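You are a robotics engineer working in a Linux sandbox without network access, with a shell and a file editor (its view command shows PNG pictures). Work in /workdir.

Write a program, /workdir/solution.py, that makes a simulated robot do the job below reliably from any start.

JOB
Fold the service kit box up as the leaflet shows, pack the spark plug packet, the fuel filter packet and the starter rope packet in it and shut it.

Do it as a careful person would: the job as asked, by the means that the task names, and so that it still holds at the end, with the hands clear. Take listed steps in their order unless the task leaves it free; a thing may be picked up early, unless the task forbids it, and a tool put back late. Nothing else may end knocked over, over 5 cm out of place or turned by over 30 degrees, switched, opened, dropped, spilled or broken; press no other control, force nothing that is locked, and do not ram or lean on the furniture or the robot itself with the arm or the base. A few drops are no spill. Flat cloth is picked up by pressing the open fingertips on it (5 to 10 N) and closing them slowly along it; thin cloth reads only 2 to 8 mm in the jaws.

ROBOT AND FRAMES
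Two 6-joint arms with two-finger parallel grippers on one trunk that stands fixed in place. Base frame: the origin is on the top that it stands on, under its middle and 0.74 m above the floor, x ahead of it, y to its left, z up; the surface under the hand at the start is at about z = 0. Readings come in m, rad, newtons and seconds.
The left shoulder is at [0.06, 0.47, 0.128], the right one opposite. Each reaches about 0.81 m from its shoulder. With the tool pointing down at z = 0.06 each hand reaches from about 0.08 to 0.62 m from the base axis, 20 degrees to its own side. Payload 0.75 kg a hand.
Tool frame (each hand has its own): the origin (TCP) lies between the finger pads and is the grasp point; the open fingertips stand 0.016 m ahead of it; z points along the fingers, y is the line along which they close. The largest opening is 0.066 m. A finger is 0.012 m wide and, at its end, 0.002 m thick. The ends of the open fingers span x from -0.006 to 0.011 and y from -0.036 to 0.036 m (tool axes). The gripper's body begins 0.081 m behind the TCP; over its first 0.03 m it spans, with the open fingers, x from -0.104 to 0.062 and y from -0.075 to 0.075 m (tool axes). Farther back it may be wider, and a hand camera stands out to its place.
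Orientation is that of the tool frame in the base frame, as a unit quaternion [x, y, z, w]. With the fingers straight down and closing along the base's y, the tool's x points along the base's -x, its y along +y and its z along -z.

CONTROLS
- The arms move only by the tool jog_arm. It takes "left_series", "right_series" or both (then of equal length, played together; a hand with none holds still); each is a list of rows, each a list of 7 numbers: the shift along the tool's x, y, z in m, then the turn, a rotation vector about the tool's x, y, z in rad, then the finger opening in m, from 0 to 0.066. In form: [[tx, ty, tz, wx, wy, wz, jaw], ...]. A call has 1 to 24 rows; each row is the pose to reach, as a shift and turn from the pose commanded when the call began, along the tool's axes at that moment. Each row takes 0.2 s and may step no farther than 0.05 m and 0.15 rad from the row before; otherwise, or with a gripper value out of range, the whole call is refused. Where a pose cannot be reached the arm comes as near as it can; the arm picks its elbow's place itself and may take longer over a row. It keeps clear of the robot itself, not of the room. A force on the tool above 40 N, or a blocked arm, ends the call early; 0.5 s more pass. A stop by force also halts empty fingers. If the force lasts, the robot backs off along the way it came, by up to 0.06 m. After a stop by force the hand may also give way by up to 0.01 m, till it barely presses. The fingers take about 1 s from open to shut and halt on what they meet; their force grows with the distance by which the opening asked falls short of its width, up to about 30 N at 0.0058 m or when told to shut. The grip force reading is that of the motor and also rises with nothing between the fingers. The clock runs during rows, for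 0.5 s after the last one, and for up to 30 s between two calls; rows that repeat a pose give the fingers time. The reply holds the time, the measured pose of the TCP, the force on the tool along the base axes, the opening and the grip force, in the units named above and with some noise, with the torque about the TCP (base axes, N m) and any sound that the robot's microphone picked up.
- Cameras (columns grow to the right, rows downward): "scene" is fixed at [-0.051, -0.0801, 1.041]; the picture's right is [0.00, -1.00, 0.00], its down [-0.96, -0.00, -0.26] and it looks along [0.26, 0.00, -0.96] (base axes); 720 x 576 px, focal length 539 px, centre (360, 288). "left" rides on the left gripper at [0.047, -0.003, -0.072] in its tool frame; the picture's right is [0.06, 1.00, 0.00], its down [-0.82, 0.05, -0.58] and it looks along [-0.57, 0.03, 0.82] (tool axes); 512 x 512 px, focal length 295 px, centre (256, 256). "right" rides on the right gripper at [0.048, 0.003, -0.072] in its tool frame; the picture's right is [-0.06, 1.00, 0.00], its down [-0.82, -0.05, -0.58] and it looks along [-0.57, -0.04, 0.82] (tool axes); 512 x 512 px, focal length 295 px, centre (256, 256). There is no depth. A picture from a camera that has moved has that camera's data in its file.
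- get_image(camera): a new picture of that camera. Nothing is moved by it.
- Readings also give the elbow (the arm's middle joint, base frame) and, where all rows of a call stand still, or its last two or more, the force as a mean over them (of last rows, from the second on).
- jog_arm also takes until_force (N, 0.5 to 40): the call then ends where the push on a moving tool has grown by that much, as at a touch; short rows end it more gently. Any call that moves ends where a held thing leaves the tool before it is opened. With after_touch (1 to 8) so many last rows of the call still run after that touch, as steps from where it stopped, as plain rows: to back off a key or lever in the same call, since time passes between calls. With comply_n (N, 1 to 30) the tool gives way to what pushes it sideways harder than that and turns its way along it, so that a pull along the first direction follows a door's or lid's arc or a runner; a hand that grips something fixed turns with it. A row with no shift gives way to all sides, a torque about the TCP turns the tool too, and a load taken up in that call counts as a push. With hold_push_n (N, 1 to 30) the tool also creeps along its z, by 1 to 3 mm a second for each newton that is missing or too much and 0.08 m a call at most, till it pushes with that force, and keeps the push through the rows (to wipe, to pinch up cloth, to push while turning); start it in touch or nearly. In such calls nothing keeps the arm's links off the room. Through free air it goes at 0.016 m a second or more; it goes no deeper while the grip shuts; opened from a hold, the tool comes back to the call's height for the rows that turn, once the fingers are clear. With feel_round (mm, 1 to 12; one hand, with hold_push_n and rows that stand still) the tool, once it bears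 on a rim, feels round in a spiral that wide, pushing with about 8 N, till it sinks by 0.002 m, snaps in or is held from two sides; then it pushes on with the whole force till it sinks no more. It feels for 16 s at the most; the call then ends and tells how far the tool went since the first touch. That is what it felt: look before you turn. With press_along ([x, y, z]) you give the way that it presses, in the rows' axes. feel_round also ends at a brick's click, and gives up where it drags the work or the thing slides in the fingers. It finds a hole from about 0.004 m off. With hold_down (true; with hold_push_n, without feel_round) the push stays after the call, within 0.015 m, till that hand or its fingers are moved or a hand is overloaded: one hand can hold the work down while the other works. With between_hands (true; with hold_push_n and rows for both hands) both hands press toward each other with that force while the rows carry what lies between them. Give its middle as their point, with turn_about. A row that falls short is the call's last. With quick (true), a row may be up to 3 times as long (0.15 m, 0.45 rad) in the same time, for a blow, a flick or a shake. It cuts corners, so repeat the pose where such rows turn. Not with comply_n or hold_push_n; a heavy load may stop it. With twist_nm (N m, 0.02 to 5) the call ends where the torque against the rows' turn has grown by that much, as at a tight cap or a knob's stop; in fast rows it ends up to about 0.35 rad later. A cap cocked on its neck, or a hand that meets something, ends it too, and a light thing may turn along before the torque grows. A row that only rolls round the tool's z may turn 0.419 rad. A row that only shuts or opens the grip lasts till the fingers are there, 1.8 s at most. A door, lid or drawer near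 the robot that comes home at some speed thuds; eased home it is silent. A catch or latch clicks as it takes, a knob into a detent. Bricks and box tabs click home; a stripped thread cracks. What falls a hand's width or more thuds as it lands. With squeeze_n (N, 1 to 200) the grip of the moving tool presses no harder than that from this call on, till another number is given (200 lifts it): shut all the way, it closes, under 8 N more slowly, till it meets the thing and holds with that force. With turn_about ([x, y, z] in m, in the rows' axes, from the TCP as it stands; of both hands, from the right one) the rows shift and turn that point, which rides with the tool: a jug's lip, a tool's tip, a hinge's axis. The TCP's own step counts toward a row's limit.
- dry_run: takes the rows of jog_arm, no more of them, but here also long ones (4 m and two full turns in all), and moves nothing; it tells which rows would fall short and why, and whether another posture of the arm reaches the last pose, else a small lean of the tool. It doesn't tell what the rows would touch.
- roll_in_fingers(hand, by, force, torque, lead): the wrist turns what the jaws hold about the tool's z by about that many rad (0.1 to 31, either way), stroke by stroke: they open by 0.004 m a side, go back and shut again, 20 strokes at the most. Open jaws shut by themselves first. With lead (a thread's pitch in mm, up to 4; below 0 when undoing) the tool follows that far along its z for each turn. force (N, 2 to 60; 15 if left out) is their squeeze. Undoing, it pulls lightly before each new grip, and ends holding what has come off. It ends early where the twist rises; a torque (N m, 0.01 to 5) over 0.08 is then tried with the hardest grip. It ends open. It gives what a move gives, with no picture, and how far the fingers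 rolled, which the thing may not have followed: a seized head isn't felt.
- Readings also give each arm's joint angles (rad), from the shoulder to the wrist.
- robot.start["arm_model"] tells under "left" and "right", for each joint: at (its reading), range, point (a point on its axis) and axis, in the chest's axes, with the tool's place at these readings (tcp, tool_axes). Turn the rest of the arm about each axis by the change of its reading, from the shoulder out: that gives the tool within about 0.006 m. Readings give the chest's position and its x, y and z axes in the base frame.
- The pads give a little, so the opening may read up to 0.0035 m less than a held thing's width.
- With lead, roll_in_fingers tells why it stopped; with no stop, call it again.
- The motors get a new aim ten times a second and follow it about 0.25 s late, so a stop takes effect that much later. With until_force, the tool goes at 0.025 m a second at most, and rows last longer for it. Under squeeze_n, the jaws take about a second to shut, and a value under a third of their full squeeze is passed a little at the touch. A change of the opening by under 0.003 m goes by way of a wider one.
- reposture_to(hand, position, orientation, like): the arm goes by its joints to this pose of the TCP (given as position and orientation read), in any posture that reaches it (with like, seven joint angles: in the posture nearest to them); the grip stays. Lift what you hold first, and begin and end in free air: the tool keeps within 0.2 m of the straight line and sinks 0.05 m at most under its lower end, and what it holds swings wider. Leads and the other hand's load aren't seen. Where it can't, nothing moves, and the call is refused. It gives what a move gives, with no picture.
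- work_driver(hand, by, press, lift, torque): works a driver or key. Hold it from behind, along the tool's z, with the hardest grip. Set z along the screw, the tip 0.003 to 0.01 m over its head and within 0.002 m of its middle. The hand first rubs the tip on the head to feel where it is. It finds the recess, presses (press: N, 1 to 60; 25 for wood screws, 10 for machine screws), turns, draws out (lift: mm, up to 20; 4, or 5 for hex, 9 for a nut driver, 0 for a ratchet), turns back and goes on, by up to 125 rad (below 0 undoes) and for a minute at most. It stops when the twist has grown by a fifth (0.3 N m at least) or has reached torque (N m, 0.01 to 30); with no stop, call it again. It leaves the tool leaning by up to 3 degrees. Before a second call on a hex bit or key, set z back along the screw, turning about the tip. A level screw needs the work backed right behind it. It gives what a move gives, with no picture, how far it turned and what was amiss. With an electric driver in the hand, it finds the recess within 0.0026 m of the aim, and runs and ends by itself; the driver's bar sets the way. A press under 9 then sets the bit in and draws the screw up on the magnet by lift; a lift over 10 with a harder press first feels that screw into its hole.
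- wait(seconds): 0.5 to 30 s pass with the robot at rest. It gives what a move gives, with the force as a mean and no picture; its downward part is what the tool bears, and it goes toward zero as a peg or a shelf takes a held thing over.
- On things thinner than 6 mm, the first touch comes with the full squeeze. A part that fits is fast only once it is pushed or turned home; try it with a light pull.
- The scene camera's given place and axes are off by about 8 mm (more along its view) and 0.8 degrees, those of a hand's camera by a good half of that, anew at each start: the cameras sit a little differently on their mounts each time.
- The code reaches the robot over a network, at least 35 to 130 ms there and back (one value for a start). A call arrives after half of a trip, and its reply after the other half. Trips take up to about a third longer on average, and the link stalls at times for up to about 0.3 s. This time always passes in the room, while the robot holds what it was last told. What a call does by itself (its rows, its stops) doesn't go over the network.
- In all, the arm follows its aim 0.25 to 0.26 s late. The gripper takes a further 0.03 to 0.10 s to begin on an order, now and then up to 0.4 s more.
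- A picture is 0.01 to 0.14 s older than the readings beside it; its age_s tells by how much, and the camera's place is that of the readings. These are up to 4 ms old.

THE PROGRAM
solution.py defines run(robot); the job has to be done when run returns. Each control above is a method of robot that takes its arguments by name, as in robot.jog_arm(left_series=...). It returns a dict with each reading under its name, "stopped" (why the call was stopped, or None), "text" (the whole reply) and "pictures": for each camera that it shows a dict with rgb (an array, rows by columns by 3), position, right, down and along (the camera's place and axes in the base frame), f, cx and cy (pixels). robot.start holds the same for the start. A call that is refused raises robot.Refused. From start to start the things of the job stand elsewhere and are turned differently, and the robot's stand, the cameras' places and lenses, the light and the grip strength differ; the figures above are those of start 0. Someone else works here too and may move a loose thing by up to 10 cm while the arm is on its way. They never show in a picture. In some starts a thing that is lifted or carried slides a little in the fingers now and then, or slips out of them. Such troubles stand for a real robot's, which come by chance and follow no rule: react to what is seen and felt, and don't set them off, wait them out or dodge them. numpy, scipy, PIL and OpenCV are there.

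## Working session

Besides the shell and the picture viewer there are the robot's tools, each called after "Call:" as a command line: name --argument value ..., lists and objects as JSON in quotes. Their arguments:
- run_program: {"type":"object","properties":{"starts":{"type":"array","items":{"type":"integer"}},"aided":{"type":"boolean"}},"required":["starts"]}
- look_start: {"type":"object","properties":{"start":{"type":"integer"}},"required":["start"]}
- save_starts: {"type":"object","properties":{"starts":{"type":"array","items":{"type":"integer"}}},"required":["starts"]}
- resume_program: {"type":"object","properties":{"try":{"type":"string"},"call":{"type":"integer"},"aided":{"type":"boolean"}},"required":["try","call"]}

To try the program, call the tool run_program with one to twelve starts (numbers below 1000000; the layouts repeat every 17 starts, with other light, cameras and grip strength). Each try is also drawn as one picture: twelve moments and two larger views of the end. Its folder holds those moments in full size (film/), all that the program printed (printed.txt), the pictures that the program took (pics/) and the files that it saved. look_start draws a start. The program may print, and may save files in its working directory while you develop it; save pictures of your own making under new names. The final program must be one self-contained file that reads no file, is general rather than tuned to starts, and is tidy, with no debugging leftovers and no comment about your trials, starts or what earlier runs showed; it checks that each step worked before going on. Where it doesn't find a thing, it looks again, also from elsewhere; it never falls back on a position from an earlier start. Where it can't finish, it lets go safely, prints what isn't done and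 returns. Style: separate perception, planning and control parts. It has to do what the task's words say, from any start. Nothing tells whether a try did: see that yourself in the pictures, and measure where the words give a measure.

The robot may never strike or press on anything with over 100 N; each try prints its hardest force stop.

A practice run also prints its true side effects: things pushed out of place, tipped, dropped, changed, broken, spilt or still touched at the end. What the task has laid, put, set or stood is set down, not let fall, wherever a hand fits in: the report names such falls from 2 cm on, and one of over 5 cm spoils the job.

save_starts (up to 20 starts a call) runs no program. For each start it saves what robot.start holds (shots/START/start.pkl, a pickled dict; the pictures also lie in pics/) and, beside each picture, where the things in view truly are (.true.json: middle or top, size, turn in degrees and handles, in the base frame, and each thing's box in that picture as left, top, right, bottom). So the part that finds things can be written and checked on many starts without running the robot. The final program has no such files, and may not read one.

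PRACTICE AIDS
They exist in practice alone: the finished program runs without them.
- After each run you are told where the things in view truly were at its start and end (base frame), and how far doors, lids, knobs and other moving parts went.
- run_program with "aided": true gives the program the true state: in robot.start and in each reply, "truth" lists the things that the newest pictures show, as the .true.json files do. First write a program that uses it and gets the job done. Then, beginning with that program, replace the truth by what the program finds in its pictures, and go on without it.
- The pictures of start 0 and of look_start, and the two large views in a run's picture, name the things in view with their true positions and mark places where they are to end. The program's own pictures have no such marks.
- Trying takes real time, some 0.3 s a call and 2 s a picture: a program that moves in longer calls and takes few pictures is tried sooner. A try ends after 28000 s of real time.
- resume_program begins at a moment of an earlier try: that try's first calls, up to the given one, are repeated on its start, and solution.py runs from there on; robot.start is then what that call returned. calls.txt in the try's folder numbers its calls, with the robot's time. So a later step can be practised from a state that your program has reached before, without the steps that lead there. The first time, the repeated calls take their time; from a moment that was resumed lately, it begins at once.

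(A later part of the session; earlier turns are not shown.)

Call:
resume_program --try "019_start4" --call 60 --aided true

```text
start 4: the program crashed; ended at 118 s after 28 calls; force stops 1, the hardest at 40 N; side effects: kit box is still touched; kit box right back ear is still touched; picture: runs/021_start4/film.png
truly, at the start (base frame, m): service kit box middle [0.214, -0.144, 0.002], turned -38.0 degrees; spark plug packet middle [0.087, 0.098, 0.01], turned 172.0 degrees; service kit box inside top [0.215, -0.143, 0.003], turned -38.0 degrees; fuel filter packet middle [0.237, 0.162, 0.01], turned 120.0 degrees; starter rope packet middle [0.677, 0.152, 0.009], turned 20.0 degrees; service kit box right back ear middle [0.36, -0.153, 0.002], turned to 0.0 degrees (shut 90.0, open 0.0); service kit box right side middle [0.308, -0.219, 0.002], turned to 0.0 degrees (shut 90.0, open 0.0); box leaflet middle [0.549, -0.132, 0.133], turned -105.0 degrees; service kit box right lid wing middle [0.404, -0.081, 0.002], turned to 0.0 degrees (shut 90.0, open 0.0); service kit box lid flap middle [0.363, 0.044, 0.002], turned to 0.0 degrees (shut 90.0, open 0.0); service kit box right front ear middle [0.253, -0.287, 0.002], turned to -0.0 degrees (shut 90.0, open 0.0); service kit box back wall middle [0.267, -0.077, 0.002], turned to -0.0 degrees (shut 90.0, open 0.0); service kit box left lid wing middle [0.232, 0.055, 0.002], turned to 0.0 degrees (shut 90.0, open 0.0); service kit box lid middle [0.316, -0.015, 0.002], turned to -0.0 degrees (shut 90.0, open 0.0); service kit box front wall middle [0.16, -0.211, 0.002], turned to -0.0 degrees (shut 90.0, open 0.0); service kit box wall top middle [0.144, -0.232, 0.002], turned to -0.0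 degrees (shut 90.0, open 0.0)
truly, at the end (base frame, m): service kit box middle [0.204, -0.146, 0.002], turned -39.0 degrees; spark plug packet middle [0.087, 0.098, 0.01], turned 172.0 degrees; service kit box inside top [0.205, -0.144, 0.003], turned -39.0 degrees; fuel filter packet middle [0.237, 0.162, 0.01], turned 120.0 degrees; starter rope packet middle [0.677, 0.152, 0.009], turned 20.0 degrees; service kit box right back ear middle [0.301, -0.145, 0.029], turned to 83.4 degrees (shut 90.0, open 0.0); service kit box back wall middle [0.258, -0.08, 0.002], turned to 0.1 degrees (shut 90.0, open 0.0); service kit box right side middle [0.282, -0.209, 0.025], turned to 80.1 degrees (shut 90.0, open 0.0); service kit box left side middle [0.111, -0.069, 0.002], turned to 0.2 degrees (shut 90.0, open 0.0); service kit box left back ear middle [0.165, -0.004, 0.002], turned to 0.3 degrees (shut 90.0, open 0.0); service kit box front wall middle [0.15, -0.211, 0.002], turned to 0.0 degrees (shut 90.0, open 0.0); service kit box lid middle [0.309, -0.018, 0.002], turned to -0.1 degrees (shut 90.0, open 0.0); service kit box right lid wing middle [0.395, -0.085, 0.002], turned to -0.0 degrees (shut 90.0, open 0.0); service kit box right front ear middle [0.221, -0.239, 0.03], turned to 83.5 degrees (shut 90.0, open 0.0); service kit box wall top middle [0.133, -0.232, 0.002], turned to -0.0 degrees (shut 90.0, open 0.0); service kit box left front ear middle [0.056, -0.137, 0.002], turned to 0.0 degrees (shut 90.0, open 0.0)
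truly, parts that move: service kit box right back ear turns from 90 (shut) to 0 (open) degrees: 0 at the start, -10.2 to 83.5 on the way, 83.4 at the end; service kit box right side turns from 90 (shut) to 0 (open) degrees: 0 at the start, 0 to 81.7 on the way, 80.1 at the end; service kit box right lid wing turns from 90 (shut) to 0 (open) degrees: 0 at the start, 0 to 0 on the way, -0 at the end; service kit box lid flap turns from 90 (shut) to 0 (open) degrees: 0 at the start, 0 to 0 on the way, 0 at the end; service kit box right front ear turns from 90 (shut) to 0 (open) degrees: -0 at the start, -10 to 159.6 on the way, 83.5 at the end; service kit box back wall turns from 90 (shut) to 0 (open) degrees: -0 at the start, -0 to 0.3 on the way, 0.1 at the end; service kit box left lid wing turns from 90 (shut) to 0 (open) degrees: 0 at the start, 0 to 0 on the way, 0 at the end; service kit box lid turns from 90 (shut) to 0 (open) degrees: -0 at the start, -0.1 to -0 on the way, -0.1 at the end
 RFE=133
72  r tip [ 86.2 -15.8  28.9] err [-0.5  0.8 -1.3] F [-1.6 -5.7 -3.7] w 2.6
73  fit=None box [0.21, -0.143, 0.002] -39.0 0 RBE=-10 RS=78 RFE=160
74  r tip [ 59.5 -54.6  38. ] err [-0.5  0.8 -0.6] F [ 1.8 13.5 -5.1] w 2.3
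75  fit=None box [0.21, -0.143, 0.002] -39.0 0 RBE=-10 RS=74 RFE=94
76  r tip [ 72.3 -59.1  85.5] err [ 0.1 -0.6  0.3] F [-0.9 -0.3 -9.2] w 24.9
77  fit=113/0.83 box [0.21, -0.143, 0.002] -39.0 0 RBE=-10 RS=74 RFE=84
78  fit=484/0.91 box [0.21, -0.143, 0.002] -39.0 0 RBE=-10 RS=74 RFE=84
SNAP 78 
  variant 0 [ -4. -10.]
80  fit=90/0.90 box [0.21, -0.143, 0.002] -39.0 0 RBE=-10 RS=74 RFE=84
82  r tip [109.1 101.7  24.5] F [-0.4 -5.3  0.1] w 2.4
83  fit=None box [0.21, -0.143, 0.002] -39.0 0 RBE=-9 RS=77 RFE=84
84  r tip [77.1 95.9 30.7] err [ 0.2 -0.8 -1.5] F [ 2.9 16.6 -2.6] w 2.4
85  fit=57/0.86 box [0.21, -0.143, 0.002] -39.0 0 RBE=32 RS=81 RFE=84
86  r tip [55.5 61.9 33.4] err [ 2.7  3.2 -1.1] F [-3.  34.5 -4. ] w 2.4
87  fit=None box [0.208, -0.144, 0.002] -39.0 0 RBE=84 RS=82 RFE=84
   [88] stops so far 1, the hardest at 40 N
   [88] stopped in row 3 (right hand) the force on the tool passed its limit at 40 N (the readings are from after the stop); the commanded pose is now the measured one
   [88] STOP stopped in row 3 (right hand): the force on the tool passed its limit at 40 N (the readings are from after the stop); the commanded pose is now the measured one
Traceback (most recent call last):
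  File "solution.py", line 10, in run
    S.move('right',part,.01,.14); d.show('right',part[-1][0]); d.see('right',loose=.001)
    ~~~~~~^^^^^^^^^^^^^^^^^^^^^^
  File "/workdir/dev/core.py", line 675, in move
    self.follow({hand: self.straight(hand, waypoints, step, turn, start)}, free, onward, **options)
    ~~~~~~~~~~~^^^^^^^^^^^^^^^^^^^^^^^^^^^^^^^^^^^^^^^^^^^^^^^^^^^^^^^^^^^^^^^^^^^^^^^^^^^^^^^^^^^^
  File "/workdir/dev/core.py", line 654, in follow
    self._play(commands, options)
    ~~~~~~~~~~^^^^^^^^^^^^^^^^^^^
  File "/workdir/dev/core.py", line 647, in _play
    raise Trouble("the arm stopped: " + self.reply["stopped"])
core.Trouble: the arm stopped: stopped in row 3 (right hand): the force on the tool passed its limit at 40 N (the readings are from after the stop); the commanded pose is now the measured one
```

```bash
cd /workdir && ls && wc -l src/*.py dev/*.py && cat build.sh
```

```text
build.sh
dev
geo.py
pics
runs
shots
solution.py
src
start0
v
  264 src/10_geometry.py
  258 src/20_perception.py
  166 src/50_servo.py
   68 dev/ba.py
   28 dev/cal.py
  688 dev/core.py
  137 dev/ex.py
   17 dev/f2.py
   16 dev/fing.py
   14 dev/fr.py
   47 dev/h.py
   30 dev/kin0.py
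   27 dev/kp.py
    9 dev/kp2.py
   61 dev/lib0.py
    9 dev/mont.py
   17 dev/t_est.py
 1856 total
#!/bin/bash
cd /workdir; cat src/[0-9]*.py > dev/core.py
```

```bash
cd /workdir && cat src/10_geometry.py
```

```text
import itertools
from collections import namedtuple

import cv2
import numpy as np
from scipy.spatial.transform import Rotation

# ======================================================================================
# Geometry: poses (4 x 4 matrices), the arms and the carton
# ======================================================================================

EX, EY, EZ = np.eye(3)
HANDS = ("left", "right")
DEG = np.pi / 180


def unit(v):
    v = np.asarray(v, float)
    return v / np.maximum(np.linalg.norm(v, axis=-1, keepdims=True), 1e-12)


def rotation(vector):
    return Rotation.from_rotvec(vector).as_matrix()


def rotation_vector(matrix):
    return Rotation.from_matrix(matrix).as_rotvec()


def pose(position=(0, 0, 0), axes=np.eye(3)):
    T = np.eye(4)
    T[:3, :3], T[:3, 3] = axes, position
    return T


def inverse(T):
    return pose(-T[:3, :3].T @ T[:3, 3], T[:3, :3].T)


def transform(T, points):
    return np.asarray(points, float) @ T[:3, :3].T + T[:3, 3]


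def table_pose(x, y, yaw):
    c, s = np.cos(yaw), np.sin(yaw)
    return np.array([[c, -s, 0, x], [s, c, 0, y], [0, 0, 1, 0], [0, 0, 0, 1.0]])


def turn_about(point, vector):
    R = rotation(vector)
    return pose(point - R @ point, R)


def tool_axes(pointing, closing):
    """Tool orientation from the way the fingers point and the line along which they close."""
    z = unit(pointing)
    y = unit(closing - z * (z @ closing))
    return np.column_stack([np.cross(y, z), y, z])


def blend(A, B, t):
    turn = rotation_vector(A[:3, :3].T @ B[:3, :3])
    return pose(A[:3, 3] + t * (B[:3, 3] - A[:3, 3]), A[:3, :3] @ rotation(t * turn))


def wrap(angle):
    return (angle + np.pi) % (2 * np.pi) - np.pi


# ---- arms ----------------------------------------------------------------------------

SHOULDER = {"left": np.array([0.06, 0.47, 0.128]), "right": np.array([0.06, -0.47, 0.128])}
SENSE = {"left": -1.0, "right": 1.0}
UPPER_ARM, FOREARM, HAND_LENGTH, ELBOW_SET = 0.3059, 0.3, 0.2, 0.1962
JOINT_LOW = np.array([-2.9, -1.7, 0.35, -2.0, 0.3, -2.95])
JOINT_HIGH = np.array([2.9, 1.14, 3.0, 2.0, 2.1, 2.95])
JOINT_STIFFNESS = np.array([155, 260, 230, 55, 62, 30.0])      # N m per rad
JAW_OPEN = 0.066
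TIP = np.array([0.0035, 0.0, 0.0155])      # middle of the shut fingertips in the tool frame
NO_FORCE = np.zeros(3)

Waypoint = namedtuple("Waypoint", "pose jaw force", defaults=(None, NO_FORCE))


def _about(axis, angle):
    c, s = np.cos(angle), np.sin(angle)
    i, j = (axis + 1) % 3, (axis + 2) % 3
    R = np.zeros(np.shape(angle) + (3, 3))
    R[..., axis, axis] = 1
    R[..., i, i] = R[..., j, j] = c
    R[..., j, i], R[..., i, j] = s, -s
    return R


def arm_chain(hand, q):
    """Tool poses, elbows and wrists for joint angles q (..., 6)."""
    q, s = np.asarray(q, float), SENSE[hand]
    waist = _about(2, s * q[..., 0])
    elbow = SHOULDER[hand] + UPPER_ARM * (waist @ _about(1, q[..., 1] + ELBOW_SET))[..., 2]
    forearm = waist @ _about(1, q[..., 1] + q[..., 2])
    wrist = elbow + FOREARM * forearm[..., 2]
    R = forearm @ _about(2, s * q[..., 3]) @ _about(1, q[..., 4]) @ _about(2, s * q[..., 5])
    T = np.zeros(q.shape[:-1] + (4, 4))
    T[..., :3, :3], T[..., :3, 3], T[..., 3, 3] = R, wrist + HAND_LENGTH * R[..., 2], 1
    return T, elbow, wrist


def forward(hand, q):
    return arm_chain(hand, q)[0]


def solve_joints(hand, T):
    """Joint angles (elbow up, wrist bent forward) for tool poses T (..., 4, 4); a pose out of
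    reach gives the stretched arm, which lies outside the joint limits."""
    s, R = SENSE[hand], T[..., :3, :3]
    d = T[..., :3, 3] - HAND_LENGTH * R[..., 2] - SHOULDER[hand]
    yaw = np.arctan2(d[..., 1], d[..., 0])
    cos = np.clip(((d * d).sum(-1) - UPPER_ARM ** 2 - FOREARM ** 2) / (2 * UPPER_ARM * FOREARM), -1, 1)
    bend = np.arccos(cos)
    lift = (np.arctan2(np.hypot(d[..., 0], d[..., 1]), d[..., 2])
            - np.arctan2(FOREARM * np.sin(bend), UPPER_ARM + FOREARM * cos))
    M = np.swapaxes(_about(2, yaw) @ _about(1, lift + bend), -1, -2) @ R
    return np.stack([s * yaw, lift - ELBOW_SET, bend + ELBOW_SET, s * np.arctan2(M[..., 1, 2], M[..., 0, 2]),
                     np.arccos(np.clip(M[..., 2, 2], -1, 1)), s * np.arctan2(M[..., 2, 1], -M[..., 2, 0])], -1)


def joint_margin(q):
    return np.minimum(q - JOINT_LOW, JOINT_HIGH - q).min(-1)


def joint_axes(hand, q):
    """Direction of each joint's axis and a point on it."""
    (T, elbow, wrist), s = arm_chain(hand, q), SENSE[hand]
    waist = _about(2, s * q[0])
    forearm = waist @ _about(1, q[1] + q[2])
    axes = [s * EZ, waist[:, 1], waist[:, 1], s * forearm[:, 2], (forearm @ _about(2, s * q[3]))[:, 1], s * T[:3, 2]]
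    return np.array(axes), np.array([SHOULDER[hand], SHOULDER[hand], elbow, wrist, wrist, wrist])


def gravity_torque(hand, q):
    (T, elbow, wrist), (axes, points) = arm_chain(hand, q), joint_axes(hand, q)
    links = [(0.8, 0.35 * SHOULDER[hand] + 0.65 * elbow, 2), (0.75, 0.4 * elbow + 0.6 * wrist, 3),
             (0.65, wrist + T[:3, :3] @ [-0.01, 0, 0.085], 6)]
    torque = np.zeros(6)
    for mass, centre, n in links:
        torque[:n] += (np.cross(centre - points[:n], -9.81 * mass * EZ) * axes[:n]).sum(1)
    return torque


def joint_torque(hand, q, force):
    """What the joints must bear for the fingertips to exert force."""
    axes, points = joint_axes(hand, q)
    return np.cross(axes, transform(forward(hand, q), TIP) - points) @ force


def fingertip(side, jaw):
    """Middle of one fingertip's inner edge in the tool frame; side 0 gives the point between both."""
    return TIP + side * jaw / 2 * EY


def tool_at(point, axes, tool_point=TIP):
    """The tool pose that puts tool_point on point."""
    return pose(np.asarray(point, float) - axes @ tool_point, axes)


# ---- carton --------------------------------------------------------------------------
# Carton frame: origin on the table under the middle of the floor, x across, y towards the lid.

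CARD = 0.003
HALF_WIDTH, HALF_DEPTH, WALL_HEIGHT = 0.0965, 0.0616, 0.048
EAR_HINGE, WING_HINGE, LID_HINGE, FLAP_HINGE = 0.0584, 0.092, 0.1085, 0.2216

Panel = namedtuple("Panel", "parent hinge outward outline cut")


def _panel(parent, hinge, outward, corners, creases, mirror=1):
    """corners run anticlockwise, in mm on the flat blank; creases numbers the sides that are not cut."""
    outline = np.array(corners, float) * [mirror, 1] / 1000
    cut = [(outline[i], outline[(i + 1) % len(outline)])[::mirror] for i in range(len(outline)) if i not in creases]
    return Panel(parent, np.array([hinge[0] * mirror, hinge[1], CARD / 2]),
                 np.array([outward[0] * mirror, outward[1], 0.0]), outline[::mirror], cut)


def _both_halves(corners):
    return corners + [(-x, y) for x, y in corners[::-1]]


def _blank():
    floor = _panel(None, (0, 0), (0, 1), _both_halves([(96.5, -61.6), (96.5, 61.6)]), range(4))
    for x0, x1 in ((0.035, 0.0715), (-0.0715, -0.035)):
        slot = np.array([(x0, -0.0528), (x1, -0.0528), (x1, -0.0571), (x0, -0.0571)])
        floor.cut.extend(zip(slot, np.roll(slot, -1, 0)))
    panels = {
        "floor": floor,
        "front wall": _panel("floor", (0, -HALF_DEPTH), (0, -1), _both_halves([(98.2, -109.2), (98.2, -61.6)]), (1, 3)),
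        "wall top": _panel("front wall", (0, -0.1087), (0, -1), _both_halves([(93.9, -115.6), (94.3, -109.2)]), (1, 3)),
        "inner wall": _panel("wall top", (0, -0.1156), (0, -1), _both_halves(
            [(36.2, -160.8), (37.2, -163.8), (69.4, -163.8), (70.4, -160.8), (91.2, -160.8), (93.9, -115.6)]), (5,)),
        "back wall": _panel("floor", (0, HALF_DEPTH), (0, 1), _both_halves([(96.9, 61.6), (96.9, 108.5)]), (1, 3)),
        "lid": _panel("back wall", (0, LID_HINGE), (0, 1), _both_halves([(93, 108.5), (93, 222.5)]), range(4)),
        "flap": _panel("lid", (0, FLAP_HINGE), (0, 1), _both_halves([(87.5, 222.5), (75.9, 261.8)]), (3,)),
    }
    for name, s in (("left", -1), ("right", 1)):
        side = name + " side"
        panels[side] = _panel("floor", (HALF_WIDTH, 0), (1, 0),
                              [(96.5, -58.4), (143.9, -58.4), (143.9, 58.4), (96.5, 58.4)], (0, 2, 3), s)
        panels[name + " front ear"] = _panel(
            side, (0.121, -EAR_HINGE), (0, -1),
            [(99.9, -58.4), (99.9, -118.3), (131.9, -118.3), (142, -98.2), (142, -58.4)], (4,), s)
        panels[name + " back ear"] = _panel(
            side, (0.121, EAR_HINGE), (0, 1), [(99.9, 58.4), (142, 58.4), (142, 93.3), (132, 113.4), (99.9, 113.4)], (0,), s)
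        panels[name + " wing"] = _panel(
            "lid", (WING_HINGE, 0.165), (1, 0), [(93, 115.5), (102.5, 117.7), (114.8, 129.4), (123.8, 143.3),
                                                 (131.5, 158.6), (131.5, 200.9), (93, 216)], (6,), s)
    return panels


PANELS = _blank()
FLAT = {name: 0.0 for name in PANELS}


def panel_poses(angles):
    """For each panel, the pose that takes its points from the flat blank to their folded places."""
    poses = {"floor": np.eye(4)}
    for name, panel in PANELS.items():
        if panel.parent:
            poses[name] = poses[panel.parent] @ turn_about(panel.hinge, angles[name] * np.cross(panel.outward, EZ))
    return poses


def inside_outline(outline, points):
    """Which of the points (..., 2) lie in the polygon."""
    a, b = outline, np.roll(outline, -1, 0)
    x, y = points[..., 0, None], points[..., 1, None]
    crossing = a[:, 0] + (y - a[:, 1]) * (b[:, 0] - a[:, 0]) / np.where(b[:, 1] == a[:, 1], 1, b[:, 1] - a[:, 1])
    return (((a[:, 1] > y) != (b[:, 1] > y)) & (x < crossing)).sum(-1) % 2 == 1


def along_segments(segments, spacing):
    """Evenly spread points on line segments, with the direction of the segment at each."""
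    points, directions = [], []
    for a, b in segments:
        n = max(1, int(np.linalg.norm(b - a) / spacing))
        points.append(a + np.outer(np.arange(1, n + 1) / (n + 1), b - a))
        directions.append(np.tile(unit(b - a), (n, 1)))
    return np.vstack(points), np.vstack(directions)


def lifted(points, z):
    return np.concatenate([points, np.full(np.shape(points)[:-1] + (1,), z)], -1)


def _face_points(outline, spacing):
    low, high = outline.min(0), outline.max(0)
    counts = np.maximum(np.round((high - low) / spacing), 1).astype(int)
    grid = np.stack(np.meshgrid(*[(np.arange(n) + 0.5) / n for n in counts]), -1).reshape(-1, 2)
    points = low + grid * (high - low)
    return points[inside_outline(outline, points)]


CUT_EDGES = {name: along_segments(panel.cut, 0.003) for name, panel in PANELS.items() if panel.cut}
FACE_POINTS = {name: _face_points(panel.outline, 0.012) for name, panel in PANELS.items()}
```

```bash
cd /workdir && cat src/20_perception.py
```

```text
# ======================================================================================
# Perception
# ======================================================================================


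class View:
    """One picture with its camera's data as given, and the colour maps drawn from it."""

    def __init__(self, camera, picture, joints=None, tool=None, jaw=None):
        self.camera, self.joints, self.tool, self.jaw = camera, joints, tool, jaw
        axes = np.column_stack([picture["right"], picture["down"], picture["along"]])
        self.given = pose(picture["position"], Rotation.from_matrix(axes).as_matrix())
        self.f, self.centre = picture["f"], np.array([picture["cx"], picture["cy"]]) - 0.5
        self.rgb = np.ascontiguousarray(picture["rgb"])
        self.size = np.array(self.rgb.shape[1::-1])
        r, g, b = np.moveaxis(self.rgb.astype(np.float32), 2, 0)
        self.tan = (r + g) / 2 - 0.75 * b          # high on card, lower on wood, near zero on the robot
        dark = ((self.rgb.max(2) < 110) & (r - b < 0.12 * r + 8)).astype(np.uint8)
        dark = cv2.morphologyEx(dark, cv2.MORPH_OPEN, np.ones((7, 7), np.uint8))
        self.robot = cv2.dilate(dark, np.ones((9, 9), np.uint8))

    def project(self, eye, points):
        """Pixels of points seen from the camera pose eye; points behind it land far outside."""
        p = (points - eye[:3, 3]) @ eye[:3, :3]
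        return np.where(p[..., 2:] > 0.01, self.f * p[..., :2] / np.maximum(p[..., 2:], 0.01) + self.centre, -1e4)

    def on_plane(self, eye, pixels, z):
        rays = lifted((np.asarray(pixels, float) - self.centre) / self.f, 1.0) @ eye[:3, :3].T
        return eye[:3, 3] + rays * (z - eye[2, 3]) / np.minimum(rays[..., 2:], -1e-3)

    def shows(self, pixels, border=3):
        return ((pixels > border) & (pixels < self.size - 1 - border)).all(-1)

    def pose_jacobian(self, eye, points):
        """Change of each pixel with a small shift and turn of the camera along its own axes."""
        x, y, z = ((points - eye[:3, 3]) @ eye[:3, :3]).T
        x, y, o = x / z, y / z, np.zeros_like(z)
        return self.f * np.stack([np.stack([-1 / z, o, x / z, x * y, -1 - x * x, y], -1),
                                  np.stack([o, -1 / z, y / z, 1 + y * y, -x * y, -x], -1)], 1)


def sample(image, pixels, outside=0.0):
    flat = np.asarray(pixels, np.float32).reshape(-1, 2)
    padded = np.resize(flat, (-(-max(len(flat), 1) // 512), 512, 2))
    values = cv2.remap(image, padded[..., 0], padded[..., 1], cv2.INTER_LINEAR, borderValue=outside)
    return values.reshape((-1,) + image.shape[2:])[:len(flat)].reshape(np.shape(pixels)[:-1] + image.shape[2:])


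def nudge(step):
    return pose(step[:3], rotation(step[3:]))


def pose_step(A, B):
    D = inverse(A) @ B
    return np.r_[D[:3, 3], rotation_vector(D[:3, :3])]


def edge_normals(view, eye, points, tangents, outward):
    """Pixels of edge points, and the picture direction across each edge that leads off its face."""
    pixels = view.project(eye, points)
    along = unit(view.project(eye, points + 1e-4 * tangents) - pixels)
    across = np.stack([along[:, 1], -along[:, 0]], -1)
    off_face = view.project(eye, points + 1e-4 * outward) - pixels
    return pixels, across * np.sign((across * off_face).sum(1, keepdims=True))


def find_steps(image, hidden, pixels, normals, reach):
    """Distance along each normal to the clearest fall in image, and how clear that fall is."""
    offsets = np.arange(-reach - 2, reach + 2.01, 0.5)
    line = pixels[:, None] + offsets[:, None] * normals[:, None]
    v = sample(image, line)
    fall = (v[:, :-4] + v[:, 1:-3] - v[:, 3:-1] - v[:, 4:]) / 2 / np.maximum(v[:, :-4], 60)
    fall[sample(hidden, line, 1)[:, 2:-2] > 0] = 0
    offsets = offsets[2:-2]
    best = np.clip(np.argmax(fall * np.exp(-0.5 * (offsets / reach) ** 2), 1), 1, len(offsets) - 2)
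    a, b, c = (fall[np.arange(len(best)), best + k] for k in (-1, 0, 1))
    return offsets[best] + 0.5 * np.clip((a - c) / (2 * np.minimum(a - 2 * b + c, -1e-6)), -1, 1), b


def hidden_by_card(eye, points, poses, skip=()):
    """Which points (carton frame) have a panel between them and the camera."""
    hidden = np.zeros(len(points), bool)
    for name, T in poses.items():
        if name in skip:
            continue
        back = inverse(T)
        a, b = transform(back, eye[:3, 3]) - CARD / 2 * EZ, transform(back, points) - CARD / 2 * EZ
        through = (a[2] * b[:, 2] < 0) & (np.abs(b[:, 2]) > 0.7 * CARD)
        if through.any():
            hits = a + (b[through] - a) * (a[2] / (a[2] - b[through, 2:]))
            hidden[through] |= inside_outline(PANELS[name].outline, hits[:, :2])
    return hidden


def visible_edges(view, eye, angles, names):
    """Points, tangents and outward directions of the cut edges of these panels that the camera sees."""
    poses, found = panel_poses(angles), [np.zeros((0, 9))]
    for name in names:
        if name not in CUT_EDGES:
            continue
        T, (flat, tangents) = poses[name], CUT_EDGES[name]
        local_eye = transform(inverse(T), eye[:3, 3])
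        points = lifted(flat, CARD if local_eye[2] > CARD / 2 else 0.0)
        steep = np.abs(unit(local_eye - points)[:, 2]) > 0.15
        tangents = lifted(tangents, 0.0)
        found.append(np.hstack([transform(T, points), tangents @ T[:3, :3].T, np.cross(tangents, EZ) @ T[:3, :3].T])[steep])
    edges = np.vstack(found)
    edges = edges[view.shows(view.project(eye, edges[:, :3]))]
    edges = edges[~hidden_by_card(eye, edges[:, :3], poses)]
    return edges[:, :3], edges[:, 3:6], edges[:, 6:]


EdgeFit = namedtuple("EdgeFit", "eye information matched share")


def fit_edges(view, start, prior, covariance, edges_from, reaches, image=None, hidden=None):
    """Camera pose that lays model edges on the picture's edges, held near prior by covariance."""
    image = view.tan if image is None else image
    hidden = view.robot if hidden is None else hidden
    eye, stiffness = start, np.linalg.inv(covariance)
    for reach in reaches:
        points, tangents, outward = edges_from(eye)
        if len(points) < 12:
            return None
        pixels, normals = edge_normals(view, eye, points, tangents, outward)
        shift, clearness = find_steps(image, hidden, pixels, normals, reach)
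        in_view = max(1, (sample(hidden, pixels, 1) == 0).sum())
        keep = clearness > 0.13
        points, normals, target = points[keep], normals[keep], (pixels + shift[:, None] * normals)[keep]
        if len(points) < 12:
            return None
        scale = max(0.5, reach / 5)
        for _ in range(4):
            miss = ((target - view.project(eye, points)) * normals).sum(1)
            J = np.einsum("ni,nij->nj", normals, view.pose_jacobian(eye, points))
            weight = 0.15 / (scale ** 2 + miss ** 2)
            information = J.T @ (J * weight[:, None])
            eye = eye @ nudge(np.linalg.solve(information + stiffness,
                                              J.T @ (weight * miss) + stiffness @ pose_step(eye, prior)))
    matched = int((np.abs(miss) < 1.0).sum())
    return EdgeFit(eye, information, matched, matched / in_view)


def fit_edges_widely(view, prior, covariance, edges_from, **maps):
    """fit_edges from starts spread over the prior's uncertainty; the best match is returned."""
    points = edges_from(prior)[0]
    if len(points) < 12:
        return None
    J = view.pose_jacobian(prior, points).reshape(-1, 6)
    root = np.linalg.cholesky(covariance)
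    _, spread, ways = np.linalg.svd(J @ root / np.sqrt(len(points)), full_matrices=False)
    widest = float(np.clip(2 * spread[0], 5, 40))
    reaches = [widest * k for k in (1, 0.7, 0.5, 0.3, 0.2) if widest * k > 4] + [4, 3]
    starts = [prior] + [prior @ nudge(root @ way * k) for k in (1.3, -1.3, 2.6, -2.6)
                        for way, pixels in zip(ways[:3], spread) if pixels * abs(k) > 5]
    best = None
    for start in starts:
        fit = fit_edges(view, start, prior, covariance, edges_from, reaches, **maps)
        if fit and (best is None or fit.matched * fit.share > best.matched * best.share):
            best = fit
        if best and best.share > 0.7 and best.matched > 100:
            break
    return best


def _finger_edges():
    found = []
    for s in (-1, 1):
        for a, b, outward in (((8.5, 33, 15.5), (-1.5, 33, 15.5), (0, -1, 0)), ((-2, 33, 13), (-6.8, 33, -14), (0, -1, 0)),
                              ((8.7, 35, 14.3), (13.2, 43.6, -8.3), (1, 0, 0))):
            points, tangents = along_segments([np.array([a, b]) * [1e-3, s * 1e-3, 1e-3]], 0.001)
            found.append((points, tangents, np.tile(np.multiply(outward, [1, s, 1]), (len(points), 1))))
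    return tuple(np.vstack(part) for part in zip(*found))


FINGER_EDGES = _finger_edges()


class Estimator:
    """Kalman filter over the arms' joint offsets, the cameras' mounting errors and the carton's place."""

    OFFSETS = {"left": slice(0, 6), "right": slice(12, 18)}
    MOUNT = {"left": slice(6, 12), "right": slice(18, 24), "scene": slice(24, 30)}
    CARTON = slice(30, 33)
    PICTURE_NOISE = np.diag(np.r_[[0.0005] * 3, [0.002] * 3] ** 2)

    def __init__(self):
        arm = [0.015, 0.012, 0.012, 0.04, 0.04, 0.04, 0.004, 0.004, 0.006, 0.007, 0.007, 0.007]
        self.state = np.zeros(33)
        self.covariance = np.diag(np.array(arm + arm + [0.008, 0.008, 0.016, 0.012, 0.012, 0.012, 1, 1, 1]) ** 2)

    @property
    def carton(self):
        return table_pose(*self.state[self.CARTON])

    def offsets(self, hand):
        return self.state[self.OFFSETS[hand]]

    def corrected(self, hand, joints, read_pose, state=None):
        """True pose of something on the hand whose pose is read as read_pose."""
        offsets = (self.state if state is None else state)[self.OFFSETS[hand]]
        return forward(hand, joints + offsets) @ inverse(forward(hand, joints)) @ read_pose

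    def eye(self, view, state=None):
        """True pose of the view's camera in the base frame."""
        state = self.state if state is None else state
        eye = view.given @ nudge(state[self.MOUNT[view.camera]])
        return eye if view.camera == "scene" else self.corrected(view.camera, view.joints, eye, state)

    def carton_eye(self, view, state=None):
        state = self.state if state is None else state
        return inverse(table_pose(*state[self.CARTON])) @ self.eye(view, state)

    def place_carton(self, place, shift, turn):
        """Take a new guess at the carton's place, that uncertain and unrelated to all else."""
        self.state[self.CARTON] = place
        self.covariance[self.CARTON, :] = self.covariance[:, self.CARTON] = 0
        self.loosen_carton(shift, turn)

    def loosen_carton(self, shift, turn):
        self.covariance[self.CARTON, self.CARTON] += np.diag([shift ** 2, shift ** 2, turn ** 2])

    def _linearised(self, predict, state):
        eye = predict(state)
        return eye, np.stack([pose_step(eye, predict(state + 1e-5 * e)) for e in np.eye(len(state))], 1) / 1e-5

    def _fuse(self, predict, edges_from, view, least_matched, least_share, **maps):
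        eye, H = self._linearised(predict, self.state)
        spread = H @ self.covariance @ H.T + self.PICTURE_NOISE
        fit = fit_edges_widely(view, eye, spread * 4, edges_from, **maps)
        if fit is None or fit.matched < least_matched or fit.share < least_share:
            return None
        noise = np.linalg.inv(fit.information + np.eye(6)) + self.PICTURE_NOISE
        state = self.state
        for _ in range(2):
            eye, H = self._linearised(predict, state)
            surprise = pose_step(eye, fit.eye) + H @ (state - self.state)
            weight = np.linalg.inv(H @ self.covariance @ H.T + noise)
            gain = self.covariance @ H.T @ weight
            state = self.state + gain @ surprise
        if surprise @ weight @ surprise > 45:
            return None
        self.state, self.covariance = state, self.covariance - gain @ H @ self.covariance
        self.covariance = (self.covariance + self.covariance.T) / 2
        return fit

    def observe_carton(self, view, angles, names):
        """Learn from the edges of the named panels; gives the fit, or None if they were not found."""
        return self._fuse(lambda state: self.carton_eye(view, state),
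                          lambda eye: visible_edges(view, eye, angles, names), view, 45, 0.45)

    def observe_fingers(self, view):
        """Learn a hand camera's mounting from the outline of the open fingertips."""
        mount = inverse(view.tool) @ view.given
        return self._fuse(lambda state: mount @ nudge(state[self.MOUNT[view.camera]]), lambda eye: FINGER_EDGES,
                          view, 90, 0.75, image=np.float32(150) - np.minimum(view.tan, 100), hidden=0 * view.robot)
```

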